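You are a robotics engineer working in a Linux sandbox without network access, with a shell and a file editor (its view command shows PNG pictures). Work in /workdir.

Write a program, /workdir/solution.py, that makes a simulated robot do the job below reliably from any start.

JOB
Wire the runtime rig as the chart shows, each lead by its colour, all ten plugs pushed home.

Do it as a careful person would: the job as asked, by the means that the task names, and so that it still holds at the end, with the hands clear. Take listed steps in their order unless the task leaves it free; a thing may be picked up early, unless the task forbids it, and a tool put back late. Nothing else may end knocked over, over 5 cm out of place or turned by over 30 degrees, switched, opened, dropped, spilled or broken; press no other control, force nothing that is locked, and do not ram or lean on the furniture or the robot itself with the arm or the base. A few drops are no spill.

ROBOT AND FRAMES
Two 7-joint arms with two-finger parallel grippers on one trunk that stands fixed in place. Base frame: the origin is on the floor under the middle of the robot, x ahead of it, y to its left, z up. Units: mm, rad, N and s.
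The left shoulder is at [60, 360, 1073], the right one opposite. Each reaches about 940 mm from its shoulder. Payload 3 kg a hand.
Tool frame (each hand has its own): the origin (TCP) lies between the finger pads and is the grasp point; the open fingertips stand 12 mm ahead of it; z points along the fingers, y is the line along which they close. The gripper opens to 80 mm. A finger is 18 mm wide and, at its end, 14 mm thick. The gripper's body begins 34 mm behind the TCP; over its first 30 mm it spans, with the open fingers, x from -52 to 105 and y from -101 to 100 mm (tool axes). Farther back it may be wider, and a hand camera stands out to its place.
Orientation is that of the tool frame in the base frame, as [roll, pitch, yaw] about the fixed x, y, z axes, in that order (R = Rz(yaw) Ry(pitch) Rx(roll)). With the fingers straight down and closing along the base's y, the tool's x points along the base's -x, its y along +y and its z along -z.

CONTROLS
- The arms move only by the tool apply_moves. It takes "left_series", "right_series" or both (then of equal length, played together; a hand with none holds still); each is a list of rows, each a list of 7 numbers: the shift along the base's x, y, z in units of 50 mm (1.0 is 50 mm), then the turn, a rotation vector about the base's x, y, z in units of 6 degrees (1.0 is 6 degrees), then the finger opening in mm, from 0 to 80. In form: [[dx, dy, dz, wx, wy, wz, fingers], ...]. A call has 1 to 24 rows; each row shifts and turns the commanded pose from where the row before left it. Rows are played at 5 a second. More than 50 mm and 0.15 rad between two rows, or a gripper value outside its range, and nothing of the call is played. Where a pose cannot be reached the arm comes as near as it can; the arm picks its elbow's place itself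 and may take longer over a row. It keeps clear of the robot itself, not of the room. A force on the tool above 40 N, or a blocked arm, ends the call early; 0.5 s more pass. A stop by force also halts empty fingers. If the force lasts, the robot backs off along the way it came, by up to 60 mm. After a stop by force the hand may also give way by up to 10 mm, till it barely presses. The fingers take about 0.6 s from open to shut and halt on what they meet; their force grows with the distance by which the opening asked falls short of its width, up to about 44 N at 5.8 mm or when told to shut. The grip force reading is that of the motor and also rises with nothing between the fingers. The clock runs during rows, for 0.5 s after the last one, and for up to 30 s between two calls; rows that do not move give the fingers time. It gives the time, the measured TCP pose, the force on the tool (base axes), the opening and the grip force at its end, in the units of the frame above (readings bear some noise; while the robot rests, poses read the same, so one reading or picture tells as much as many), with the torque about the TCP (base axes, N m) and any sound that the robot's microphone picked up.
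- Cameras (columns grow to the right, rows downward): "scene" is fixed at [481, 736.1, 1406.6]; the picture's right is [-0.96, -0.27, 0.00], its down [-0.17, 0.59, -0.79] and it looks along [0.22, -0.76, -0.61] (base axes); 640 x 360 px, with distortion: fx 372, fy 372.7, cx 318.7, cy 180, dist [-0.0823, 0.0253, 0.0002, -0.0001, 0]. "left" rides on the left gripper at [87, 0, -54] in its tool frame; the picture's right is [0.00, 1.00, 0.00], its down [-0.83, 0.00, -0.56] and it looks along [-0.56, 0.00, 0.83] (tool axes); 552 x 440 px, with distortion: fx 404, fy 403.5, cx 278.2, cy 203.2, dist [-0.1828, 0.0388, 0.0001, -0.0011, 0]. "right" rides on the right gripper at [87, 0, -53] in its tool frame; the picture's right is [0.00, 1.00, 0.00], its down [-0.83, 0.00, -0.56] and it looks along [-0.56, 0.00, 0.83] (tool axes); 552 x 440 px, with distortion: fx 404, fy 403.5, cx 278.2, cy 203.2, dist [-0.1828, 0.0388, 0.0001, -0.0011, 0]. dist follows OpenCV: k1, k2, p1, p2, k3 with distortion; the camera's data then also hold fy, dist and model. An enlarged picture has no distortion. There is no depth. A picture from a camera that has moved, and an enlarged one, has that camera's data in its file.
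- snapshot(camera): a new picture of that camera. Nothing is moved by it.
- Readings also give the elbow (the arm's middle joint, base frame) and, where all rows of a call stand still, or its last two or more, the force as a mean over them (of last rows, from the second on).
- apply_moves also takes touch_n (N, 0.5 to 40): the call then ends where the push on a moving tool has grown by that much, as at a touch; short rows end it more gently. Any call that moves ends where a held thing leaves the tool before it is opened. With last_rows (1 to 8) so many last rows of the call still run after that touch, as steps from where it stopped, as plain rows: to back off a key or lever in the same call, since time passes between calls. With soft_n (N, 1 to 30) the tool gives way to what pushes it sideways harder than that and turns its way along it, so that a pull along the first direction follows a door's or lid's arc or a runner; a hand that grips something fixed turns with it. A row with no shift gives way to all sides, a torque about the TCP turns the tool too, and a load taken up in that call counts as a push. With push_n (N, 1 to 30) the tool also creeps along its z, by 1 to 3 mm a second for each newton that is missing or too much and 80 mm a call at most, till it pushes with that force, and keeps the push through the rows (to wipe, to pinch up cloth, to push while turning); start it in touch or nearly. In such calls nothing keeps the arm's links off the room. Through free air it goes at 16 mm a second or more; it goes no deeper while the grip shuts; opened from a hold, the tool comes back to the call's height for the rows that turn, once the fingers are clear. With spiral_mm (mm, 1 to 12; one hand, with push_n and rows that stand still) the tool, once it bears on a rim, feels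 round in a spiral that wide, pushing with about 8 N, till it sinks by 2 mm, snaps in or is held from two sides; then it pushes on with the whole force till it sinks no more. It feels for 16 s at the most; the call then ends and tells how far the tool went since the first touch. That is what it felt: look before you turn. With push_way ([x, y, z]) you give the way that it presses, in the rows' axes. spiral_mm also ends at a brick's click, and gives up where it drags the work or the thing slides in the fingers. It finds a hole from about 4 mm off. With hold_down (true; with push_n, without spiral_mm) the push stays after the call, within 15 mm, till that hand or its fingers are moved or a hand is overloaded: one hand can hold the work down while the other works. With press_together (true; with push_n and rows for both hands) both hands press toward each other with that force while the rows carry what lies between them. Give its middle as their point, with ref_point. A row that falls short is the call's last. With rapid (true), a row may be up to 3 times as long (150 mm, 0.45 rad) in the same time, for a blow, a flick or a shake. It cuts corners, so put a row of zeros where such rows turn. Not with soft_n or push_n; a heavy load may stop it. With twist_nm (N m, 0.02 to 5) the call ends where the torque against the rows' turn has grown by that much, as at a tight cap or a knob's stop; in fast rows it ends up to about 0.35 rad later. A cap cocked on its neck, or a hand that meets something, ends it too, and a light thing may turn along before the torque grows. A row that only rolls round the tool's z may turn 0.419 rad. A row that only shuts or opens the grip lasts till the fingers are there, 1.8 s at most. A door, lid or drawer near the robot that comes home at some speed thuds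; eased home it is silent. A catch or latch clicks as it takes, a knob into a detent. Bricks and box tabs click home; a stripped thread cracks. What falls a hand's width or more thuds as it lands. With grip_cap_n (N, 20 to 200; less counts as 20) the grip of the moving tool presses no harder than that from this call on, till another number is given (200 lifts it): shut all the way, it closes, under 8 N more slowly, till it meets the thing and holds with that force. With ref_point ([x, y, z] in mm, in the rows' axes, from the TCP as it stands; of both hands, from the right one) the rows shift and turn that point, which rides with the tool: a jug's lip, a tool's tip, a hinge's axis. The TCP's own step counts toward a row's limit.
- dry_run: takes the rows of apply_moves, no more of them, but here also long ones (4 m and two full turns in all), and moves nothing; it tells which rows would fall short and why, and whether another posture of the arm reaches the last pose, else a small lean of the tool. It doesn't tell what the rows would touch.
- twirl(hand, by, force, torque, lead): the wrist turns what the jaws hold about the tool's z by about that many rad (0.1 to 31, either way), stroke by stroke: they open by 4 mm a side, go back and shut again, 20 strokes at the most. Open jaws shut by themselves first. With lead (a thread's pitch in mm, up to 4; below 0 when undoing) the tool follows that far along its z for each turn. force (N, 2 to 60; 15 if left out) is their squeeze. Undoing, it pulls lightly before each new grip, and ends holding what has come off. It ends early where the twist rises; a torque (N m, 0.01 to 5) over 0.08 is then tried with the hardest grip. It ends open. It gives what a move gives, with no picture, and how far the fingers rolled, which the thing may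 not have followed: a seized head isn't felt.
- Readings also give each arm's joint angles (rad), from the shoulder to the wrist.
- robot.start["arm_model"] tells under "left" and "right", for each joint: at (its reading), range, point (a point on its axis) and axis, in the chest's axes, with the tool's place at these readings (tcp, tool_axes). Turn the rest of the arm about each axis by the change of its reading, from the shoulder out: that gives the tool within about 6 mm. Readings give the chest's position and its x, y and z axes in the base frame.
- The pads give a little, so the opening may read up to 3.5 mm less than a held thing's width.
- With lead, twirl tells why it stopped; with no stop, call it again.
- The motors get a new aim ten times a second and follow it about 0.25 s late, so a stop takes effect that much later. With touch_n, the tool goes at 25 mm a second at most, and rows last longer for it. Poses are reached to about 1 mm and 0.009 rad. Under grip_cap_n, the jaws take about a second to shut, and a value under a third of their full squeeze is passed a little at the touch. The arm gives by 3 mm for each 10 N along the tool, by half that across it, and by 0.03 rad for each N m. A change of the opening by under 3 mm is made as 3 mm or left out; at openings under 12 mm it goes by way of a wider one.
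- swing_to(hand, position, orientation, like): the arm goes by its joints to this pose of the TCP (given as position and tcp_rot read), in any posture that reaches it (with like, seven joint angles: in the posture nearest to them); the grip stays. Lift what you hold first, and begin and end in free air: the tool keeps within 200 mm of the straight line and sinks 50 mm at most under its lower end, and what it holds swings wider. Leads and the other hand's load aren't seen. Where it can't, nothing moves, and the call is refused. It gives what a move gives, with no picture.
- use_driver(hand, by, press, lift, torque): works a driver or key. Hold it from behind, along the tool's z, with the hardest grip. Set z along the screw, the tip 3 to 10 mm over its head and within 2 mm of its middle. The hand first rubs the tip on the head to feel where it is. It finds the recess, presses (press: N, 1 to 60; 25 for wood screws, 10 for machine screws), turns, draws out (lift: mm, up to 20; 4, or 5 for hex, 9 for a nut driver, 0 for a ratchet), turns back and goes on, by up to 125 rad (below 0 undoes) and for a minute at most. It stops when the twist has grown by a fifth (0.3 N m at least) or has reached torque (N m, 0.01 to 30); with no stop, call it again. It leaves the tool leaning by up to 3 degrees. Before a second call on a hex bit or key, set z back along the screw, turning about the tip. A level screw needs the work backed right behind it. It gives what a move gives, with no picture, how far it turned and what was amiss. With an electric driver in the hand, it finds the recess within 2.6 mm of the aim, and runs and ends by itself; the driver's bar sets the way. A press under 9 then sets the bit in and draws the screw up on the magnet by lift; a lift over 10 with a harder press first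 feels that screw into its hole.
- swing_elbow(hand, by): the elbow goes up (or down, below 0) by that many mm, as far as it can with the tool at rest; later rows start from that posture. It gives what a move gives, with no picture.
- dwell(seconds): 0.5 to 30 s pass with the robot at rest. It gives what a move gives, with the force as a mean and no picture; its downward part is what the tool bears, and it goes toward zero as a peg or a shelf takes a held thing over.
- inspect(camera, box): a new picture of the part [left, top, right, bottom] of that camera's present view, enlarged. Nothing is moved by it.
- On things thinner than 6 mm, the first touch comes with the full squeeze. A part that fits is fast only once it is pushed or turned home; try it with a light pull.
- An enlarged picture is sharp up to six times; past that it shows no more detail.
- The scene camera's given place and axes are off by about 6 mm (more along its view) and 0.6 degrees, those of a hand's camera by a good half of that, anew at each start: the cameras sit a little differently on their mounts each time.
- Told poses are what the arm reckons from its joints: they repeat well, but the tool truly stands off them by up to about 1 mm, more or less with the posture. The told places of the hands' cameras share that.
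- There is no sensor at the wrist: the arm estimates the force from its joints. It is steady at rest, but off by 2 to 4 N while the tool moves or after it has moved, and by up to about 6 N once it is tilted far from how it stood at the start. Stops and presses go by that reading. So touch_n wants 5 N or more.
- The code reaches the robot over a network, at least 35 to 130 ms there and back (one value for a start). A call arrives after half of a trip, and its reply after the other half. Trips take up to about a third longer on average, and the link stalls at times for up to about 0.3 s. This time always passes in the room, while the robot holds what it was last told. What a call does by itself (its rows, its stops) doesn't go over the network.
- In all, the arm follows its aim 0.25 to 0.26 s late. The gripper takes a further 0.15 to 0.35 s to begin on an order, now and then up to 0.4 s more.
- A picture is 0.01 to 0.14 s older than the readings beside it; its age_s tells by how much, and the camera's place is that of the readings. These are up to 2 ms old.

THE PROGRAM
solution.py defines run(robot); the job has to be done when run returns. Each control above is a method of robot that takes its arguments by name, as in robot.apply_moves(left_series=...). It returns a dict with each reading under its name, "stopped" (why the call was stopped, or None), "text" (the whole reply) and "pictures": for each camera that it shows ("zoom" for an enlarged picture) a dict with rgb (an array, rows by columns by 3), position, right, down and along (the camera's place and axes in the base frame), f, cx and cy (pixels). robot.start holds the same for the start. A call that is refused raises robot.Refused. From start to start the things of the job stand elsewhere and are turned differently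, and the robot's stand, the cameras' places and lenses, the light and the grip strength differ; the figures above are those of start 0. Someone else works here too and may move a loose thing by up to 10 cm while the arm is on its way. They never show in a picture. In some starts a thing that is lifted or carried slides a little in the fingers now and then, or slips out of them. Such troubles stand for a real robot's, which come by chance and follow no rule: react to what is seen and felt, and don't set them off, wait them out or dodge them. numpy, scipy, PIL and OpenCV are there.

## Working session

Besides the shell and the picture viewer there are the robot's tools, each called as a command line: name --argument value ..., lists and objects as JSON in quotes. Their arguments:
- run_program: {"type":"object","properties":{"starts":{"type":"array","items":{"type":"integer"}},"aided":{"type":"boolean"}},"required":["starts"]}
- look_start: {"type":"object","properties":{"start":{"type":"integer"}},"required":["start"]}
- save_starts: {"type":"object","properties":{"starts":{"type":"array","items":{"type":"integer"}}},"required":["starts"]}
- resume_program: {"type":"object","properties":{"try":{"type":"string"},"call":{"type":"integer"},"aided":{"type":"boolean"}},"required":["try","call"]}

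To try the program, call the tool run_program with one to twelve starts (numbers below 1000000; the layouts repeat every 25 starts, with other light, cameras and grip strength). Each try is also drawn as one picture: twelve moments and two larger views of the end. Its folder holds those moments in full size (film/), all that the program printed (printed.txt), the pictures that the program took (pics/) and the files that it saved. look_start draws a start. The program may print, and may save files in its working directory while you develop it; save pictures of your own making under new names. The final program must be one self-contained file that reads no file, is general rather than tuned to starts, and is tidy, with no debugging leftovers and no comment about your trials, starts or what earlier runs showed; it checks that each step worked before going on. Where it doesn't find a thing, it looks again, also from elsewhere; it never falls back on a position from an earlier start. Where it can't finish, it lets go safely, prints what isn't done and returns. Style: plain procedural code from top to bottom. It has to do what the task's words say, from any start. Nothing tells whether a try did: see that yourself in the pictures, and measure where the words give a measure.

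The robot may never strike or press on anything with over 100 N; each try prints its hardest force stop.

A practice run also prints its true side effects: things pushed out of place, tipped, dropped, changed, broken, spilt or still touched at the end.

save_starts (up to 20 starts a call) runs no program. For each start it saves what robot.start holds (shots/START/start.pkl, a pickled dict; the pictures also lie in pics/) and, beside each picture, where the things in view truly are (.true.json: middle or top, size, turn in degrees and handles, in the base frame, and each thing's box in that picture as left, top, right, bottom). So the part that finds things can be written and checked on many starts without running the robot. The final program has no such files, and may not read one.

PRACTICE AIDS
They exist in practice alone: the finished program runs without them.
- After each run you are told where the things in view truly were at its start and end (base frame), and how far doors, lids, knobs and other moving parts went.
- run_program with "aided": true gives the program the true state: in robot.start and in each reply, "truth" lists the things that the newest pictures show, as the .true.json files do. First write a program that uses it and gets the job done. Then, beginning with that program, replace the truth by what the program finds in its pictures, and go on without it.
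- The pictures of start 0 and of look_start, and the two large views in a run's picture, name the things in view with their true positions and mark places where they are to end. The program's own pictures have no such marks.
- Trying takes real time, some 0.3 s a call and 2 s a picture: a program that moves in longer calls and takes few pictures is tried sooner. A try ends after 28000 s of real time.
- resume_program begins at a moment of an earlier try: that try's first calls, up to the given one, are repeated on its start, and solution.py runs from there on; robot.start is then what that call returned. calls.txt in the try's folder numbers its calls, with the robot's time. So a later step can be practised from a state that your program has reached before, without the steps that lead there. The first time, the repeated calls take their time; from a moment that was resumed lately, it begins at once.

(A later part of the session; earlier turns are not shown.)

```bash
cd /workdir && cat src/e_survey.py src/d_plug.py
```

```text
# ---------------------------------------------------------------- survey

def overview(cell, hand, y, nearer=0.0, tilt=TILT):
    """Bring a hand's camera high over the bench at y and take a picture."""
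    face = min(cell["boxes"].values(), key=lambda pose: abs(pose[1] - y))
    camera = np.array([face[0] - 185 + nearer, max(y, cell["wall"] + 230), 1050])
    for ahead, yaw in ((0, 0.1 if hand == "left" else -0.1), (0, -0.3), (35, -0.1), (35, -0.3), (70, -0.1), (70, -0.3)):
        rot = grip_axes(yaw, tilt)
        pos = camera + (ahead, 0, 0) - rot @ CAMERA_MOUNT
        if reachable(cell, hand, rot, pos) and make_room(cell, hand) and travel(cell, hand, pos, rot):
            return look(cell, hand)
    return None


def panorama(cell, y, nearer):
    """Pictures of the bench at y: one toward the instruments, and one of what the fingers hide in that."""
    views = [overview(cell, nearer_hand(y), y, nearer, tilt) for tilt in (TILT, TILT - 0.35)]
    return [view for view in views if view is not None]


def find_boxes(cell):
    """Look for each instrument from one place after another; gives the pictures taken."""
    views, axes = [], turn([0, 1, 0], -0.25) @ np.diag([-1.0, 1.0, -1.0])
    for hand, names in HANDS.items():
        side = 1 if hand == "left" else -1
        for x, y in ((500, 190), (560, 270), (560, 130), (460, 300), (620, 200)):
            missing = [name for name in names if name not in cell["boxes"]]
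            if missing and glide(cell, hand, np.array([x, side * y - 25.0, 1030]), axes, 80, stride=40):
                views.append(look(cell, hand))
                cell["boxes"].update(find_faces(views[-1], missing))
    return views


def fit_cameras(cell, views):
    """Calibrate on the sockets in these pictures and the pads in the last ones; tells whether they fit well."""
    for reach in (18, 6):
        views = [corrected(view, cell["fix"][view["hand"]]) for view in views]
        sightings = [dict(view=view, name=name, label=label, pixel=project(view, point)) for view in views
                     for name in BOXES for label, point in sight_sockets(cell, view, name, reach).items()]
        if len(sightings) < 12:
            return False
        misfit = calibrate(cell, sightings + [pad for view in views[-4:] for pad in sight_pads(view)])
    log("calibrated", len(sightings), round(misfit.max(), 2), {n: p * [1, 1, 57.3] for n, p in cell["boxes"].items()})  #D
    return np.median(misfit) < 1.5


def note_leads(cell, view):
    """Remember where along the bench a picture shows both plugs of a lead."""
    bench = bench_map(cell, corrected(view, cell["fix"][view["hand"]]))
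    for colour in WIRING:
        if colour not in cell["last_seen"] and bench[colour].sum() > 1500:
            plugs = clearly_seen(find_plugs(bench, colour))
            if len(plugs) == 2:
                cell["last_seen"][colour] = np.mean([plug["pose"][1] for plug in plugs])


def survey(cell):
    """Find the four instruments, and how the hands' cameras really sit; tells whether that worked."""
    views = find_boxes(cell)
    if len(cell["boxes"]) < len(BOXES):
        return False
    cell["wall"] = np.mean([pose[1] for pose in cell["boxes"].values()]) - WALL_FROM_RIG
    for nearer in (25, 60):
        for hand in ("right", "left"):
            views += filter(None, [overview(cell, hand, cell["boxes"][name][1], nearer) for name in HANDS[hand]])
        if fit_cameras(cell, views):
            for view in views[-4:]:
                note_leads(cell, view)
            return True
    return False


def open_sockets(cell, colour):
    return [socket for socket in WIRING[colour] if socket not in cell["plugged"]]


def socket_place(cell, socket):
    return socket_point(cell["boxes"][socket[0]], *socket)


def nearer_hand(y):
    return "left" if y > 0 else "right"


def relocate(cell, name, nearer):
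    """Look at an instrument, if need be again from farther off, and bring its pose up to date; gives the picture."""
    y = cell["boxes"][name][1]
    for stand in (nearer, 15):
        view = overview(cell, nearer_hand(y), y, stand)
        if view is not None and follow_lettering(cell, view, name):
            return view
    if view is not None:
        cell["boxes"].update(find_faces(view, [name]))
    return view


def check_box(cell, view, name):
    """See that an instrument stands where it did, and look for it again if it does not."""
    middle = face_frame(cell["boxes"][name])[0] + UP * 75
    unplugged = any((name, label) not in cell["plugged"] for label in BOXES[name]["sockets"])
    if unplugged and not follow_box(cell, view, name) and shows(view, middle):
        log("BOX SEARCH", name, true_box(name))  #D
        view = relocate(cell, name, 60)
        if view is not None:
            follow_box(cell, view, name)


def rig_yaw(cell):
    return float(np.median([pose[2] for pose in cell["boxes"].values()]))


def back_up(cell, name):
    """Ease an instrument back with two fingertips until the riser behind it holds it."""
    pose, yaw = cell["boxes"][name], rig_yaw(cell)
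    hand, way, rot, opening = nearer_hand(pose[1]), heading(yaw), grip_axes(yaw), 60.0
    touch = face_frame(pose)[0] + UP * 62 - way * (15 + (opening / 2 + 14) * abs(np.tan(pose[2] - yaw)))
    if not make_room(cell, hand):
        return
    set_fingers(cell, hand, opening)
    if not travel(cell, hand, touch - way * 25, rot) or not glide(cell, hand, touch - way * 2, rot, opening, stride=6):
        return
    idle, force, slide = np.array(cell["now"][hand + "_force"]), 0.0, 0.0
    while force < 25 and slide < BOX_SLIDE and not cell["now"]["stopped"]:
        glide(cell, hand, cell["aim"][hand][0] + way * 1.6, rot, opening)
        force = (idle - cell["now"][hand + "_force"]) @ way
        slide = (tool_pose(cell, hand)[0] - face_frame(pose)[0]) @ way + 15
        log(f"   back {slide:.1f} F {force:.1f}")  #D
    glide(cell, hand, cell["aim"][hand][0] - way * 30, rot, opening, stride=10)
    cell["boxes"][name] = np.r_[pose[:2] + way[:2] * max(slide, 0), yaw if slide > -2 else pose[2]]
    view = overview(cell, hand, pose[1], nearer=25)
    if view is not None:
        check_box(cell, view, name)
    log("BACKED", name, cell["boxes"][name] * [1, 1, 57.3], true_box(name))  #D


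def steady_boxes(cell):
    """Back up the light instruments that stand out of line, as they would slide and turn under a plug."""
    def depth(name):
        return cell["boxes"][name][:2] @ heading(rig_yaw(cell))[:2]

    for name in sorted(("driver", "sphere", "logger"), key=depth) * 2:
        if depth(name) < max(map(depth, BOXES)) - 4:
            back_up(cell, name)


def misses_at(cell, place, reach):
    """How often a grasp within reach of this place has failed."""
    return sum(np.linalg.norm(miss["place"] - place[:2]) < reach for miss in cell["misses"])


def seek(cell, colour):
    """Look for a lead's loose plugs: where they were seen last, then along the whole bench."""
    wanted = len(open_sockets(cell, colour))
    first = cell["last_seen"].get(colour, np.mean([socket_place(cell, socket)[1] for socket in WIRING[colour]]))
    right_end, left_end = cell["boxes"]["logger"][1] - 60, cell["boxes"]["supply"][1] + 90
    stands = ((0, 10), (90, 60), (-90, 60), (0, -40), (0, 110), (250, 0), (-250, 0), (420, 0), (-420, 0))
    plugs = []
    for count, (shift, nearer) in enumerate(stands):
        y = float(np.clip(first + shift, right_end, left_end))
        views = panorama(cell, y, nearer)
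        if not views:
            continue
        for name, _ in open_sockets(cell, colour):
            check_box(cell, views[0], name)
        found = [dict(plug, likeness=plug["likeness"] - 0.04 * misses_at(cell, plug["pose"], 16))
                 for plug in find_plugs(bench_map(cell, *views), colour, wanted)]
        plugs = distinct(plugs + found)[:wanted]
        keep("seek", view=views[0], more=views[1:], colour=colour, cell=cell)  #D
        log("seek", colour, round(y), show(found), "true", true_plugs(colour))  #D
        clear = len(clearly_seen(plugs))
        if clear == wanted or (clear and count >= 2) or (plugs and count >= 4):
            break
    return plugs


# ---------------------------------------------------------------- loose plugs
# A plug's pose is (x, y, yaw): the middle of its body and the way its pin points.

def hidden(cell, view, points):
    """Which points the fingers, the instruments or the plugs in them hide from a hand's camera."""
    blocks = [(origin, axes, np.array(low) - 1.5, np.array(high) + 1.5) for origin, axes, low, high in solids(cell)]
    half = view["opening"] / 2
    for side in (-1, 1):
        blocks += [(*view["tool"], (-10, side * (half + inner), near), (10, side * (half + outer), far))
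                   for inner, outer, near, far in ((-1, 16, -7, 13), (2, 25, -17, -7), (6, 34, -28, -17))]
    covered = np.zeros(points.shape[:-1], bool)
    for origin, axes, low, high in blocks:
        start, rays = (view["origin"] - origin) @ axes, (points - view["origin"]) @ axes + 1e-9
        crossings = (low - start) / rays, (high - start) / rays
        enter, leave = np.minimum(*crossings).max(axis=-1), np.maximum(*crossings).min(axis=-1)
        covered |= np.maximum(enter, 0) < np.minimum(leave, 1)
    return covered


def tint_shares(tint):
    """How much each pixel looks like each of the tints."""
    weights = {}
    for name, typical in TINTS.items():
        off = tint - np.array(typical, np.float32)
        brighter = off.mean(-1)
        colourful = np.ptp(typical) > 0.5
        distance = ((off - brighter[..., None]) ** 2).sum(-1) + (0.3 if colourful else 1.5) * brighter ** 2
        weights[name] = np.exp(-np.minimum(distance / 0.04, 60))
    total = sum(weights.values())
    return {name: weight / total for name, weight in weights.items()}


def tint_layers(cell, view, grid):
    """How much the points of a grid on the bench look like each tint, and which of them the picture shows.

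    The "crisp" layers count white and black only at sharp edges, which patches of light and shadow lack.
    """
    colours, seen = sample(view, grid)
    seen &= grid[..., 0] > max(pose[0] for pose in cell["boxes"].values()) - BENCH_DEPTH
    seen[seen] = ~hidden(cell, view, grid[seen])
    contrast = cv2.morphologyEx(np.log(colours.mean(-1) + 2), cv2.MORPH_GRADIENT, np.ones((3, 3)))
    crisp = cv2.dilate(contrast, np.ones((3, 3)))
    greyish = seen & (colours[..., 0] < 1.4 * colours[..., 2])
    usual = np.median(colours[greyish], axis=0) if greyish.any() else np.full(3, 128.0)
    colours[~seen] = usual
    near, wide = [cv2.medianBlur(colours.astype(np.uint8), size) + 2.0 for size in (45, 91)]
    lit = near.mean(-1, keepdims=True) > 0.8 * wide.mean(-1, keepdims=True)
    tint = np.log((colours + 2) / np.where(lit, near, 0.8 * wide))
    unusual = np.log(wide / (usual + 2))
    beyond = grown((np.ptp(unusual, axis=-1) > 0.25) | (unusual.mean(-1) < -0.6), 9)
    layers = dict(tint_shares(tint), doubt=0.12 * beyond)
    layers["black"] *= np.clip(tint.mean(-1) / TINTS["black"][0], 0, 1)
    sharpness = dict(white=np.clip(crisp / 0.1 - 1.4, 0, 1), black=np.clip(crisp / 0.2 - 1.6, 0, 1))
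    layers.update({"crisp " + colour: layers[colour] * sharpness.get(colour, 1) for colour in WIRING})
    return layers, seen


def bench_map(cell, *views):
    """The bench from above as layers of tints, a cell a millimetre; later views fill in what the first one misses."""
    reach = int(0.85 * (views[0]["origin"][2] - TABLE_Z))
    corner, steps = views[0]["origin"][:2].round() - reach, np.arange(2 * reach + 1)
    grid = plane_grid(np.r_[corner, TABLE_Z + 6], heading(0), heading(np.pi / 2), steps, steps)
    bench = dict(corner=corner, doubt=0.7)
    for view in reversed(views):
        layers, seen = tint_layers(cell, view, grid)
        for name, layer in layers.items():
            bench[name] = np.where(seen, layer, bench.get(name, 0)).astype(np.float32)
    return bench


def map_values(bench, layer, points):
    cells = (points[..., :2] - bench["corner"]).astype(np.float32)
    return cv2.remap(layer, cells[..., 0], cells[..., 1], cv2.INTER_LINEAR)


def plug_outline(colour, along, across):
    """How far inside a plug's outline these places lie, reckoned from the middle of its body."""
    behind = -BODY / 2 - along
    body = np.minimum(BODY / 2 - abs(along), PLUGS[colour][0] - abs(across))
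    tail = np.minimum(np.interp(behind, (0, BOOT), (3.7, 2.2)) - abs(across), BODY / 2 - along)
    return np.maximum(body, tail)


def plug_weights(colour, along, across):
    """Weights that sum a tint's layer to 1 over a plug, and to less over anything longer or thinner."""
    depth = plug_outline(colour, along, across)
    weights = np.clip(2 * depth, -1, 1) * (depth > -4) * (along > -BODY / 2 - BOOT - 8)
    weights *= np.where((abs(along) > BODY / 2) & (depth < 0) & (abs(across) > 2), 2.5, 1.0)
    weights *= np.where((abs(across) < 2) & (depth > 0), 0.5, 1.0)
    return (weights / weights[weights > 0].sum()).astype(np.float32)


def plug_grid(pose, along, across):
    return plane_grid(np.r_[pose[:2], 0], heading(pose[2]), heading(pose[2] + np.pi / 2), along, across)


def distinct(plugs):
    """The plugs, the clearest first, without those that repeat a clearer one."""
    kept = []
    for plug in sorted(plugs, key=lambda found: -found["likeness"]):
        offsets = [(plug["pose"] - other["pose"]) @ turn(UP, other["pose"][2])[:, :2] for other in kept]
        if all(np.linalg.norm(offset / (25, 9)) > 1 for offset in offsets):
            kept.append(plug)
    return kept


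def clearly_seen(plugs):
    return [plug for plug in plugs if plug["likeness"] > CLEAR_LIKENESS]


def cable_course(bench, colour, pose):
    """Poses along the cable behind a plug, 5 mm apart, each turned toward the plug."""
    place, yaw = pose[:2] - heading(pose[2])[:2] * (BODY / 2 + BOOT), pose[2]
    bends, course, covered = np.radians(np.arange(-36, 37, 3)), [], 0
    while len(course) < 28 and covered < 5:
        ways = np.stack([np.cos(yaw + bends), np.sin(yaw + bends)], axis=1)
        support = map_values(bench, bench["crisp " + colour], place - ways[:, None] * np.arange(2.0, 13)[:, None])
        support = np.convolve(support.mean(axis=1), np.ones(5) / 5, "same")
        best = np.argmax(support - 0.1 * abs(bends))
        covered = covered + 1 if support[best] < 0.25 else 0
        place, yaw = place - 5 * ways[best], yaw + bends[best]
        course.append(np.r_[place, yaw])
    return course[:len(course) - covered]


def plug_layers(bench, colour):
    """What speaks for a plug of this colour where it shows inside the outline, and what against it where outside."""
    others = sum(bench[name] for name in WIRING if name not in (colour, "black"))
    cables = cv2.morphologyEx(others, cv2.MORPH_TOPHAT, disc(9))
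    thick = cv2.morphologyEx(bench[colour], cv2.MORPH_OPEN, disc(7))
    return bench[colour] + 0.7 * cables, np.maximum(bench[colour] + thick, bench["doubt"]) / 2


def fit_plug(bench, colour, layers, guess):
    """The plug that fits the layers best near a guessed pose; a missing cable counts against it."""
    along, across = np.arange(-36, 20, 0.5), np.arange(-10, 10.1, 0.5)
    weights, scale = plug_weights(colour, *np.meshgrid(along, across)), np.array([1, 1, 0.05])

    def unlikeness(trial):
        points = plug_grid(trial * scale, along, across)
        return -(weights * np.where(weights > 0, *[map_values(bench, layer, points) for layer in layers])).sum()

    fit = minimize(unlikeness, guess / scale, method="Nelder-Mead",
                   options=dict(initial_simplex=guess / scale + np.eye(4, 3), xatol=0.1, fatol=1e-3))
    pose = np.r_[fit.x[:2], wrap(fit.x[2] * scale[2])]
    course = cable_course(bench, colour, pose)
    score = -fit.fun - 0.05 * max(0, 4 - len(course))
    return dict(colour=colour, pose=pose, bench=bench, course=course, likeness=score)


def find_plugs(bench, colour, wanted=2):
    """The loose plugs of a colour, the clearest first; the search ends with the wanted number of clear ones."""
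    layers = plug_layers(bench, colour)
    coarse = [cv2.blur(layer, (3, 3))[::2, ::2] for layer in layers]
    x, y = np.meshgrid(np.arange(-38.0, 39), np.arange(-38.0, 39))
    yaws, scores = np.radians(np.arange(0, 360, 12)), []
    for yaw in yaws:
        weights = plug_weights(colour, x * np.cos(yaw) + y * np.sin(yaw), y * np.cos(yaw) - x * np.sin(yaw))
        weights = 4 * cv2.blur(weights, (2, 2))[::2, ::2]
        scores.append(cv2.filter2D(coarse[0], -1, weights.clip(0)) + cv2.filter2D(coarse[1], -1, weights.clip(None, 0)))
    best, best_yaw = np.max(scores, axis=0), yaws[np.argmax(scores, axis=0)]
    plugs = []
    for _ in range(8):
        row, column = np.unravel_index(np.argmax(best), best.shape)
        if best[row, column] < 0.65 * PLUG_LIKENESS or len(clearly_seen(plugs)) == wanted:
            break
        ridges = cv2.connectedComponents(grown(best > 0.8 * best[row, column], 7))[1]
        best[ridges == ridges[row, column]] = 0
        guess = np.r_[bench["corner"] + (2 * column, 2 * row), best_yaw[row, column]]
        reverse, plug = sorted((fit_plug(bench, colour, layers, guess + UP * flip) for flip in (0, np.pi)),
                               key=lambda found: found["likeness"])
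        if plug["likeness"] > max(PLUG_LIKENESS, reverse["likeness"] + 0.08):
            longer = fit_plug(bench, colour, layers, plug["pose"] + heading(plug["pose"][2]) * 12)
            plugs = distinct(plugs + [max(plug, longer, key=lambda found: found["likeness"])])
    return plugs
```

```bash
cd /workdir && cat src/b_arm.py src/g_insert.py
```

```text
# ---------------------------------------------------------------- moving and looking

def tool_pose(cell, hand):
    now = cell["now"]
    return np.array(now[hand + "_position"]), Rotation.from_euler("xyz", now[hand + "_tcp_rot"]).as_matrix()


def joints(cell, hand):
    return np.array(cell["now"][hand + "_joint angles"])


def arrived(cell, hand, pos, rot):
    at, axes = tool_pose(cell, hand)
    return np.linalg.norm(at - pos) < 4 and Rotation.from_matrix(rot @ axes.T).magnitude() < 0.04


def glide(cell, hand, pos, rot, opening, stride=25.0, rest=0, **options):
    """Move the tool along a straight line; tells whether it got there."""
    start, axes = cell["aim"][hand]
    shift, spin = pos - start, Rotation.from_matrix(rot @ axes.T).as_rotvec()
    count = int(np.clip(np.ceil(max(np.linalg.norm(shift) / stride, np.linalg.norm(spin) / 0.07)), 1, 24 - rest))
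    rows = [[*(shift / count / 50), *(np.degrees(spin) / count / 6), opening]] * count
    rows += [[0] * 6 + [opening]] * rest
    cell["now"] = cell["robot"].apply_moves(**{hand + "_series": rows}, **options)
    cell["aim"][hand] = tool_pose(cell, hand) if cell["now"]["stopped"] else (pos, rot)
    return not cell["now"]["stopped"] and arrived(cell, hand, pos, rot)


def corners(origin, axes, xs, ys, zs):
    return origin + np.stack(np.meshgrid(xs, ys, zs), axis=-1).reshape(-1, 3) @ axes.T


def hand_points(opening):
    """Points that fill the fingers, the gripper's body and its camera, in the tool frame."""
    half = opening / 2
    parts = [((-20, 20), (-101, 101), (-60, -34)), ((-30, 30), (-101, 101), (-95, -62)),
             ((-54, -30), (-18, 18), (-84, -47)), ((80, 104), (-14, 14), (-66, -54)),
             ((90, 113), (-14, 14), (-84, -68)), ((-40, 40), (-40, 40), (-200, -200))]
    for side in (-1, 1):
        parts += [((-9, 9), (side * half, side * (half + 14)), (-6, 12)),
                  ((-9, 9), (side * (half + 3), side * (half + 20)), (-13, -13)),
                  ((-10, 10), (side * (half + 8), side * (half + 27)), (-34, -20))]
    return np.vstack([corners(0, np.eye(3), *[np.linspace(a, b, int(abs(b - a) / 13) + 2) for a, b in part])
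                      for part in parts])


def solids(cell):
    """The instruments and the plugs in their sockets, as (origin, axes, low corner, high corner)."""
    found = []
    for name, pose in cell["boxes"].items():
        width, depth, height = BOXES[name]["size"]
        found.append((face_frame(pose)[0], turn(UP, pose[2]), (0, -width / 2, 0), (depth, width / 2, height)))
    for name, label in cell["plugged"]:
        pose = cell["boxes"][name]
        found += [(socket_point(pose, name, label), turn(UP, pose[2]), (-length, -radius, -radius), (0, radius, radius))
                  for length, radius in ((BODY, 6), (BODY + BOOT + 10, 4))]
    return found


def clearance(cell, points):
    """The least distance from these points to an instrument, a plug in its socket or the wall."""
    least = points[:, 1].min() - cell["wall"]
    for origin, axes, low, high in solids(cell):
        local = (points - origin) @ axes
        least = min(least, np.linalg.norm(local - np.clip(local, low, high), axis=1).min())
    if "sphere" in cell["boxes"]:
        pose = cell["boxes"]["sphere"]
        dome = face_frame(pose)[0] + heading(pose[2]) * BOXES["sphere"]["size"][1] / 2 + UP * BOXES["sphere"]["size"][2]
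        least = min(least, np.linalg.norm(points - dome, axis=1).min() - DOME_RADIUS)
    return least


def swing_is_clear(cell, hand, q_from, q_to, shape):
    """Whether the hand and the arm keep off everything while the joints go from one posture to the other."""
    gaps = []
    for share in np.linspace(0, 1, 12):
        pos, rot, *chain = arm_chain(cell, hand, q_from + share * (q_to - q_from))
        points = pos + shape @ rot.T
        arm_gap = min(gap for _, _, gap in wall_gaps(cell, *chain))
        gaps.append(min(clearance(cell, points), points[:, 2].min() - TABLE_Z - 6, arm_gap + 16))
    return min(gaps) >= min(12, gaps[0] - 1, gaps[-1] - 1)


def find_route(cell, hand, pos, rot, shape, ceiling):
    """The stops (posture, place, axes) on a clear way to a pose: straight, else over the top or round the front."""
    ends = tool_pose(cell, hand), (pos, rot)
    for height, setback in ((0, 0), (830, 0), (0, 40), (860, 0), (860, 40), (900, 0), (980, 0), (980, 60)):
        poses = [(np.array([x - setback, y, max(z, height)]), axes)
                 for (x, y, z), axes in ends if z < height - 5 or setback]
        stops = [(posture(cell, hand, *pose), *pose) for pose in poses + [(pos, rot)]]
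        postures = [joints(cell, hand)] + [stop[0] for stop in stops]
        if height <= ceiling and all(q is not None for q in postures) and all(
                swing_is_clear(cell, hand, a, b, shape) for a, b in zip(postures, postures[1:])):
            return stops
    return []


def pauses(cell, hand, q_from, q_to):
    """Stops that split a swing near the wall; in one piece, the elbow would stray where the arm is not dexterous."""
    stops = []
    for q in np.linspace(q_from, q_to, int(np.abs(q_to - q_from).max() / 0.35) + 2)[1:-1]:
        pos, rot, *chain = arm_chain(cell, hand, q)
        if wall_gaps(cell, *chain)[0][2] < 80 and 0.09 < dexterity(cell, hand, q) < 0.25:
            stops.append((q, pos, rot))
    return stops


def swing(cell, hand, q, pos, rot):
    """Swing the arm by its joints to a pose, in the posture q; tells whether it got there."""
    try:
        cell["now"] = cell["robot"].swing_to(hand=hand, position=list(pos), like=list(q),
                                             orientation=list(Rotation.from_matrix(rot).as_euler("xyz")))
    except cell["robot"].Refused as refusal:
        log("travel refused", hand, pos, q, refusal)  #D
        cell["refused"].append((hand, q))
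        return False
    cell["aim"][hand] = tool_pose(cell, hand) if cell["now"]["stopped"] else (pos, rot)
    return not cell["now"]["stopped"] and arrived(cell, hand, pos, rot)


def travel(cell, hand, pos, rot, load=()):
    """Bring the tool, and the load's points, through free air to a pose; back out where the arm is blocked."""
    shape = np.vstack([hand_points(cell["now"][hand + "_gripper_width"]), *load])
    route, there = find_route(cell, hand, pos, rot, shape, 860 if len(load) else np.inf), False
    route or log("travel: no route", hand, pos, joints(cell, hand))  #D
    for goal in route:
        for stop in pauses(cell, hand, joints(cell, hand), goal[0]) + [goal]:
            start = joints(cell, hand), *tool_pose(cell, hand)
            there = swing(cell, hand, *stop)
            if cell["now"]["stopped"]:
                log("travel blocked", hand, stop[1], tool_pose(cell, hand)[0])  #D
                swing(cell, hand, *start)
                return False
        if not there:
            log("travel failed", hand, goal[1], tool_pose(cell, hand)[0])  #D
            break
    return there


def set_fingers(cell, hand, opening):
    glide(cell, hand, *cell["aim"][hand], opening, rest=2)
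    return cell["now"][hand + "_gripper_width"]


def park(cell, hand):
    place = np.array([520, 400, 1010] if hand == "left" else [600, max(-400, cell["wall"] + 180), 1150])
    rot = grip_axes(0.3, 0.5) if hand == "left" else grip_axes(-0.3, 0.6)
    return np.linalg.norm(tool_pose(cell, hand)[0] - place) < 30 or travel(cell, hand, place, rot)


def make_room(cell, hand):
    """Park the other hand."""
    return park(cell, "right" if hand == "left" else "left")


def look(cell, hand, around=None):
    """A picture from a hand's camera; enlarged to the given points, if any."""
    if around is None:
        picture = cell["robot"].snapshot(camera=hand)["pictures"][hand]
    else:
        pixels = project(around[0], around[1])
        box = np.clip(np.r_[pixels.min(axis=0), pixels.max(axis=0)], 0, np.tile(around[0]["rgb"].shape[1::-1], 2))
        picture = cell["robot"].inspect(camera=hand, box=box.astype(int).tolist())["pictures"]["zoom"]
    return dict(corrected(picture, cell["fix"][hand]), hand=hand, tool=tool_pose(cell, hand),
                opening=cell["now"][hand + "_gripper_width"])


def new_cell(robot):
    """All that the program knows of the robot and the rig."""
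    arms = {hand: {key: np.array(value, float) for key, value in robot.start["arm_model"][hand].items()}
            for hand in HANDS}
    for model in arms.values():
        model["axis"] /= np.linalg.norm(model["axis"], axis=1)[:, None]
    cell = dict(robot=robot, now=robot.start, arms=arms, chest=np.array(robot.start["chest position"]),
                fix={hand: np.zeros(6) for hand in HANDS}, wall=-np.inf, boxes={}, plugged={}, stuck=set(),
                last_seen={}, misses=[], refused=[])
    cell["aim"] = {hand: tool_pose(cell, hand) for hand in HANDS}
    return cell


# ---------------------------------------------------------------- plugging in

def edge(profile, places, low, high):
    """Where between low and high a line of colours changes most."""
    smooth = cv2.GaussianBlur(profile[None], (0, 0), 1.0)[0]
    change = np.linalg.norm(np.gradient(smooth, axis=0), axis=1) * ((places > low) & (places < high))
    return np.interp(peak(change[None])[1], np.arange(len(places)), places)


def measure_shoulder(cell, view, colour, grip):
    """Where the held plug's shoulder lies from the TCP: ahead, to the left, up."""
    radius, pin_radius, _ = PLUGS[colour]
    pos, rot = view["tool"]
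    frame = rot @ grip_axes(0, grip["tilt"]).T
    base = pos + frame[:, 2] * expected_shoulder(colour, grip)[2]
    zoom = look(cell, grip["hand"], (view, corners(base, frame, (8, 42), (-16, 16), (0,))))
    along, across = np.arange(10, 38, 0.05), np.arange(-10, 10, 0.05)
    patch = sample(zoom, plane_grid(base, frame[:, 1], frame[:, 0], across, along))[0]
    strips = (abs(across) > pin_radius + 0.9) & (abs(across) < radius - 0.9)
    ahead = edge(patch[:, strips].mean(axis=1), along, 12, 36)
    profile = patch[(along > max(ahead - 6, 16.5)) & (along < max(ahead - 0.8, 17))].mean(axis=0)
    right, left = edge(profile, across, -radius - 2, -radius + 1.5), edge(profile, across, radius - 1.5, radius + 2)
    apparent = base + frame[:, 0] * ahead + frame[:, 1] * (left + right) / 2
    log("shoulder", (apparent - pos) @ frame, "true", [np.r_[(np.r_[p[:3]] + heading(np.radians(p[3])) * (21 - PLUGS[colour][2] / 2) - pos) @ frame, p[3] - np.degrees(np.arctan2(frame[1, 0], frame[0, 0])), p[4] - 90] for p in true_plugs(colour, True) if np.linalg.norm(p[:3] - pos) < 35])  #D
    keep("hand", view=zoom, colour=colour, grip=grip)  #D
    return (apparent - pos) @ frame


def push_home(cell, hand, mouth, way, slack, entered):
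    """Push in short steps until the plug snaps in or stops; gives whether it snapped, and the depth past the mouth.

    A plug jams when it is pushed askew. So the hand gives way to side loads, keeps to the line through the mouth once
    the pin has entered, and wiggles where it stalls. A light push may go far, as an instrument slides up to the riser;
    a hard one goes by slack at most, as the plug may be sliding in the fingers.
    """
    idle = np.array(cell["now"][hand + "_force"])
    steer, wiggle, force, depth, stalls = np.zeros(3), np.zeros(3), 0.0, (tool_pose(cell, hand)[0] - mouth) @ way, 0
    for _ in range(70):
        pos, rot = cell["aim"][hand]
        glide(cell, hand, pos + way * np.interp(force, (17, 22, 30, 36), (2, 1, 0.7, -0.7)) + steer, rot, 0)
        at, load = tool_pose(cell, hand)[0] - mouth, cell["now"][hand + "_force"] - idle
        gain, depth, force = at @ way - depth, at @ way, -load @ way
        aside, drift, entered = load + force * way, at - depth * way - wiggle, entered or depth > 2.5
        steer = 0.15 * (aside - aside.clip(-4, 4)) - 0.5 * (drift - drift.clip(-1, 1)) * entered
        slack -= gain * (force > HARD_PUSH)
        if entered and force > HARD_PUSH and gain < 0.6:
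            stalls += 1
            last, wiggle = wiggle, turn(way, 1.1 * (stalls - 1)) @ UP * min(1.5 + 0.2 * stalls, 3.5)
            steer += wiggle - last
        log(f"   push {depth:.1f} F {force:.1f}", load, at, "snap" in cell["now"]["text"], bool(cell["now"]["stopped"]), stalls)  #D
        on_rim = not entered and depth < 0.8 and force > (8.5 if gain < 0.3 else 17)
        if "snap" in cell["now"]["text"]:
            return True, depth
        if cell["now"]["stopped"] or on_rim or slack < 0 or stalls > 24 or depth > BOX_SLIDE:
            break
    return False, depth


def rear_end(cell, view, socket):
    """The middle of the rear end of a plug's body at its socket, or None if the picture shows no plug there."""
    colour, yaw, step = cell["plugged"][socket], cell["boxes"][socket[0]][2], 0.25
    point, frame = socket_place(cell, socket), turn(UP, yaw)
    along, across = np.arange(-60, -2, step), np.arange(-15, 15, step)
    patch = sample(view, plane_grid(point, frame[:, 0], frame[:, 1], along, across))[0]
    inside = plug_outline(colour, *np.meshgrid(np.arange(-26, -5, step), np.arange(-9, 9, step)))
    template = np.exp(np.clip(inside + 0.5, 0, 1)[..., None] * TINTS[colour]).astype(np.float32)
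    row, column, score = peak(likeness(patch, template))
    aside, rough = row * step - 6, along[int(column)] + 11
    flanks = abs(abs(across - aside) - PLUGS[colour][0] + 1.1) < 0.6
    ahead = edge(patch[flanks].mean(axis=0), along, rough - 4, rough + 9)
    log("seated", socket, round(score, 2), round(-BODY - ahead, 1), round(aside, 1))  #D
    return point + frame @ (ahead, aside, 0) if score > SEATED_LIKENESS else None


def press_home(cell, socket):
    """Take a plug that sticks in its socket by the boot, set it straight and push its body home from behind."""
    yaw, point = cell["boxes"][socket[0]][2], socket_place(cell, socket)
    hand, way, rot = nearer_hand(point[1]), heading(yaw), grip_axes(yaw)
    log("PRESS", socket)  #D
    set_fingers(cell, hand, 50)
    if not make_room(cell, hand) or not travel(cell, hand, point - way * 50 + UP * 50, rot):
        return
    view = look(cell, hand)
    keep("press", view=view, cell=cell, socket=socket)  #D
    rear = rear_end(cell, view, socket)
    if rear is None:
        return
    pos = rear - way * 18 + UP * 2.4
    on_axis = point + way * ((pos - point) @ way) + UP * 2.4
    glide(cell, hand, pos + UP * 40, rot, 20, rest=3)
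    if glide(cell, hand, pos, rot, 20, stride=5, touch_n=12):
        set_fingers(cell, hand, 0)
        log("boot", cell["now"][hand + "_gripper_width"], cell["now"][hand + "_force"])  #D
        if push_home(cell, hand, on_axis, way, 16, entered=True)[0]:
            cell["stuck"].discard(socket)
        else:
            glide(cell, hand, tool_pose(cell, hand)[0], rot, 0)
    let_go(cell, hand)


def insert(cell, colour, socket, grip):
    """Carry the held plug to its socket and push it in; gives "home", "stuck" (part way), "snagged" or None."""
    hand, pin = grip["hand"], PLUGS[colour][2]
    name, label = socket
    yaw = cell["boxes"][name][2]
    home, rot = home_pose(socket_place(cell, socket), yaw, grip, expected_shoulder(colour, grip))
    before = home - heading(yaw) * (pin + STAND_OFF)
    if not travel(cell, hand, np.r_[before[:2], CARRY_Z], rot, held_points(grip)):
        return None
    if not glide(cell, hand, before, rot, 0, stride=15) or not holds(cell, grip):
        log("LOST", cell["now"][hand + "_gripper_width"], cell["now"]["stopped"])  #D
        return None
    view = look(cell, hand)
    keep("socket", view=view, socket=socket, cell=cell, grip=grip, colour=colour)  #D
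    if snagged(view, colour, grip):
        log("SNAGGED")  #D
        return "snagged"
    shoulder = measure_shoulder(cell, view, colour, grip)
    point = follow_box(cell, view, name).get(label)
    if point is None and glide(cell, hand, before - heading(yaw) * 30, rot, 0, stride=10):
        log("SECOND LOOK")  #D
        point = follow_box(cell, look(cell, hand), name).get(label)
    log("socket", socket, point, cell["boxes"][name] * [1, 1, 57.3], true_box(name), "force", cell["now"][hand + "_force"])  #D
    if point is None or shoulder[0] < 17.5:
        return None
    yaw = cell["boxes"][name][2]
    way, (home, rot) = heading(yaw), home_pose(point, yaw, grip, shoulder)
    mouth = home - way * pin
    for aside, rise in PROBES:
        start = mouth + turn(UP, yaw) @ (-5, aside, rise)
        start = start + _D.get("bias", lambda: 0)()  #D
        glide(cell, hand, start, rot, 0, stride=12)
        glide(cell, hand, 2 * start - tool_pose(cell, hand)[0], rot, 0)
        snapped, depth = push_home(cell, hand, mouth, way, min(shoulder[0] - 12, 11), entered=False)
        if snapped or depth > 3:
            return "home" if snapped else "stuck"
        log("RIM", aside, rise)  #D
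        glide(cell, hand, start + way * (min(depth, 0) + 1), rot, 0)
    log("NO ENTRY")  #D
    glide(cell, hand, before, rot, 0, stride=8)
    return None


def review(cell, name):
    """Look at an instrument's plugs and see to those that are not home; tells whether all of them were."""
    view = relocate(cell, name, 100)
    if view is None:
        return False
    keep("final", view=view, cell=cell, name=name)  #D
    way = heading(cell["boxes"][name][2])
    rears = {socket: rear_end(cell, view, socket) for socket in cell["plugged"] if socket[0] == name}
    missing = [socket for socket, rear in rears.items() if rear is None]
    loose = [socket for socket, rear in rears.items()
             if rear is not None and (socket in cell["stuck"] or (socket_place(cell, socket) - rear) @ way > BODY + 3)]
    view = relocate(cell, name, 50) if missing else None
    if view is not None:
        log("MISSING", missing)  #D
        for socket in missing:
            if find_socket(view, cell["boxes"][name], *socket, 9) is not None:
                del cell["plugged"][socket]
                cell["stuck"].discard(socket)
    for socket in loose:
        press_home(cell, socket)
    return not missing and not loose
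```

```bash
cd /workdir && python3 ev.py '039*' && cat rs.sh && cat dev.py && cat km2.py && ls runs | tail -20 && df -h . | tail -1
```

```text
039:326 r r b b y Ry(277) Ry~(302) Ry~(327) Sy* y w w g Rg~(516) Tg(536) Tg(560) Tg(580) g 
039:327 Sb r r b <b y Ty(246) Ty(267) <y Sg w X(395) X(411) Tw(432) <w g Rg~(563) g 
039:329 Sb r r b b y y w w g Rg~*(420) Tg(440) Tg(476) Tg(497) Tg(517) Tg(538) Tg(558) Tg(586) Tg(610) Tg(663) Tg(688) Tg(713) Tg(734) Sg g p
039:331 Sb r <r b Tb(190) b Sw y y w Sw w Tg(433) <g Tg(493) Tg(514) Tg(535) Sg# Tg(578) Tg(612) Tg(632) Sg Sg g 
039:332 r r b <b y Ry~(263) Ry(285) Sy<# w w g g 
039:333 r r b b y y w Tw(326) w Tg(393) <g Tg(459) Tg(484) Tg(509) Sg# ~*X(564) Tg(595) Tg(621) Tg(649) p Tw(732) Tw(760) <w Tg(832) Tg(851) Tg(876) Sg Tg(929) Tg(951) <g 
039:335 Sb r r b b y y Sg w w g Tg(466) Tg(493) g 
039:336 Sb Sb Sb r r b Tb(257) Tb(277) <b y y w w Tg(491) <g Tg(553) g 
039:338 Sb r r b b y y Sg w w g Tg(414) Tg(434) ~<g 
039:339 Sb r r b b y y Sg w w ~X(441) ~X(462) ~<g ~X(533) ~X(557) Rg~(592) ~X(613) Sg< ~X(666) Sg g 
039:341 r r b b Fw w w y Ty(356) y <g Rg(471) g 
039:345 Sb r r <pb Sb b y <y w w g g 
#!/bin/bash
# rs.sh RUN CALL: dev build that resumes
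cd /workdir; ./build.sh foot/dev.py; sed -i "s/^RESUME = None/RESUME = (\"$1\", $2)/" solution.py
import glob,json,pickle,time,os
for _f in sorted(glob.glob('/workdir/src/*.py')): exec(compile(open(_f).read(),_f,'exec'))
def load(s): return pickle.load(open(f'/workdir/shots/{s}/start.pkl','rb'))
def save(n,im): cv2.imwrite(n,np.ascontiguousarray(np.clip(im,0,255).astype(np.uint8)[:,:,::-1]))
def truth_start(s):
    T={}
    for c in ['scene','left','right']:
        for t in json.load(open(f'/workdir/shots/{s}/pics/000_{c}.true.json'))['things']: T[(t['name'],tuple(t['centre']))]=t
    return list(T.values())
BN={'bench supply':'supply','driver box':'driver','light sphere':'sphere','runtime logger':'logger'}
def true_face(t):
    y=np.radians(t['yaw']+90); return np.r_[(np.array(t['centre'])-heading(y)*t['size'][1]/2)[:2],y]
np.set_printoptions(precision=2,suppress=True,linewidth=200)
def surveys():
    for f in sorted(glob.glob('/workdir/runs/*/survey.pkl'),key=lambda f:(f.split('/')[-2][:3],int(f.split('start')[1].split('/')[0]))):
        yield f.split('/')[-2],pickle.load(open(f,'rb'))
def picture(path):
    p=json.load(open(path+'.json')); p={k:(np.array(v) if isinstance(v,list) else v) for k,v in p.items()}
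    p['rgb']=cv2.imread(path+'.png')[:,:,::-1].copy(); return p
def hand_view(path,opening=40,fix=np.zeros(6)):
    v=corrected(picture(path),fix)
    cam=np.array([[0,1,0],[-.83,0,-.56],[-.56,0,.83]]).T
    u,_,w=np.linalg.svd(np.stack([v['right'],v['down'],v['along']],1)@np.linalg.inv(cam)); rot=u@w
    return dict(v,tool=(v['position']-rot@np.array([87,0,-54]),rot),opening=opening)
SC=[]
def kept(pattern,tag):
    for f in sorted(glob.glob(f'/workdir/runs/{pattern}/kept.pkl')):
        for k in pickle.load(open(f,'rb')):
            if k['tag']==tag and 'view' in k and k['view']['rgb'].ndim<3:
                k['view']['rgb']=cv2.imdecode(k['view']['rgb'],1); k['run']=f.split('/')[-2]; yield k
def log(*a): pass
def keep(*a,**k): pass
# km2.py COLS SCALE RUN:call[:tag] ... -> montage (nearest kept view) in tmp/a.png
import sys; from dev import *
cols,scale=int(sys.argv[1]),float(sys.argv[2]); ims=[]; KK={}; run=None
for a in sys.argv[3:]:
    if 'start' in a: run=a; KK[run]=pickle.load(open(f'/workdir/runs/{run}/kept.pkl','rb')); continue
    c,_,tag=a.partition(':')
    k=min((k for k in KK[run] if not tag or k['tag']==tag),key=lambda k:abs(k['call']-int(c)))
    im=cv2.resize(cv2.imdecode(k['view']['rgb'],1),(int(552*scale),int(440*scale)),interpolation=cv2.INTER_AREA)
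    cv2.putText(im,f"{run.split('start')[1]}: {k['call']} {k['tag']}",(4,14),0,.5,(255,255,0),1); ims.append(im)
while len(ims)%cols: ims.append(ims[0]*0)
save('/workdir/tmp/a.png',np.vstack([np.hstack(ims[i:i+cols]) for i in range(0,len(ims),cols)]))
036_start310
036_start311
036_start313
036_start315
036_start321
036_start322
037_start301
038_start301
039_start326
039_start327
039_start329
039_start331
039_start332
039_start333
039_start335
039_start336
039_start338
039_start339
039_start341
039_start345
/dev/vda        252G  7.6G   74G  10% /
```

```bash
cd /workdir && python3 km2.py 4 0.85 039_start331 340:lanes 420:seek 480:seek 505:seek 525:seek 545:seek 570:seek 600:seek 625:seek 645:seek 670:seek 700:seek && python3 ev.py '036*' && python3 ev.py '032*' && python3 ev.py '030*'
```

```text
036:301 r r b b y Ry(271) Ty(284) Ry~(304) Sy?X(311) Sy< <y w w g Rg~(496) Tg(507) Tg*(517) *?X(523) Tg(538) Rg~(551) ~<g 
036:302 Sb r r b <b y Ty(240) <y Sg w X(367) X(383) Tw(401) Tw(420) <w g g 
036:303 r r b b y y w Tw(363) w g Rg(458) g 
036:304 Sb Sb Sb r r b b y y w w g Rg~(461) Tg(476) Tg(495) <g 
036:306 Sb r <r b Tb(185) b Sw y y w Tw(361) w Tg(422) <g Tg(477) g 
036:308 r r b b y y w Tw(331) w Tg(395) <g Tg(460) Tg(479) Tg(499) g 
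036:310 Sb r r b b y y Sg w w X(437) X(466) X(503) X(541) Sg X(613) Sg X(679) Tg(715) X(746) Tg(778) X(810) Tg(831) g X(891) Tg(907) Sg X(953) Tg(968) X(993) Tg(1024) Sg Sg Tg(1081) Sg Sg X(1151) Sg X(1195) Sg Sg Rg(1267) <X(1294) Sg Sg Tg(1350) Sg Tg(1387) X(1413) Sg
036:311 Sb Sb Sb r r b Tb(247) Tb(262) b y y w w Tg(463) <@g Tg(528) g 
036:313 Sb r r b Tb(161) <b y y Sg w w g Tg(420) Tg~(454) Tg(485) Tg(503) ?X(530) ?X(558) ?X(585) Sg?X(610) ?X(634) Sg?X(673) ?X(751) Tg(784) Tg(815) <g 
036:315 Sb r r b b y y w Tw(310) w Tg(366) <g Tg(415) <g 
036:321 r r b b y y w w #X(404) g g p
036:322 Sb r r b b y y w w g Sg< g 
032:252 Sb r r b <b y Ty(240) <y Sg w X(368) w ~X(435) g Tg(517) * Tg(539) * Tg(560) * ~X(581) * Tg(599) * Rg(616) * Rg~(637) * Tg(654) Rg~(694) Sg g 
032:253 r r b b y y w Tw(365) w g Rg(454) g 
032:254 Sb Sb Sb r r b b y y w w g Rg~(449) Tg(464) Tg(499) Tg(514) g 
032:256 Sb r <r b b Sw y y w Tw(345) w Tg(406) <g Tg(462) Tg(477) Tg(493) Sg<# g 
032:260 Sb r r b b y y Sg w w g Tg(468) Tg(494) Tg(529) Tg(550) g 
032:261 Sb Sb Sb r r b Rb(245) Tb(260) <b y y w w Tg(471) <g Tg(530) g 
032:263 Sb r r b b y y Sg w X(336) w g Tg(437) Tg(452) Sg~X(468) Tg(483) * g 
032:264 Sb r r b b y y Sg w w <g g 
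032:269 Sb r r b b y y w w <g g 
032:270 Sb Sb r r @@*pb Tb(244) <b y y w w X(453) g Sg g 
032:271 r r b b y y w w ~X(400) g Tg(473) Tg(488) g 
032:283 r r b b y y w Tw(330) w Tg(395) g Tg(457) Tg(476) Tg(497) Sg# <@@@@@@@@@@@@!X(655) g 
030:236 Sb Sb Sb r r b Tb(250) <b y y w w Tg(461) <g Tg(520) g 
030:237 r r b b y y w w g g 
030:238 Sb Sb Sb r r b b y y Sg w w g Tg(445) ~X(463) g 
030:239 Sb r r b b y y Sg w w <g g 
030:240 r r b b y y w Tw(284) w Tg(342) <g Tg(393) <g 
030:241 r r b b Sw y y ?X(324) ?X(342) Rw(368) * ?X(401) Sw?X(432) * ?X(466) Sw?X(497) * ?X(531) * Sw?X(565) * Tw(611) g g * ?X(752) * ?X(780) * Sw?X(809) * ?X(837) * Sw ?X(895) <w Rw(966) Sw Rw(1008) Sw~< Tw~(1068) Tw~(1086) Tw~(1103) Tw~(1120) Tw~(1137) Tw~(1154) Tw~(1171) 
030:242 Sb r r Sy b b Sw y y w w #X(428) g ~g 
030:243 r r b <b y y Sg w w g Rg~(394) g 
030:244 Sb r r b b y y w w <g ~X(425) ~X(440) ~X(455) Sg Tg(491) g 
030:245 Sb Sb Sb r r @@pb Tb(269) <b y y w w X(487) g g 
030:246 r r b b y y w w ~X(396) g ~X(472) ~X(492) ~X(510) Tg(526) g 
030:247 Sb r r b b y y w w g Tg(404) Tg(419) <g 
```

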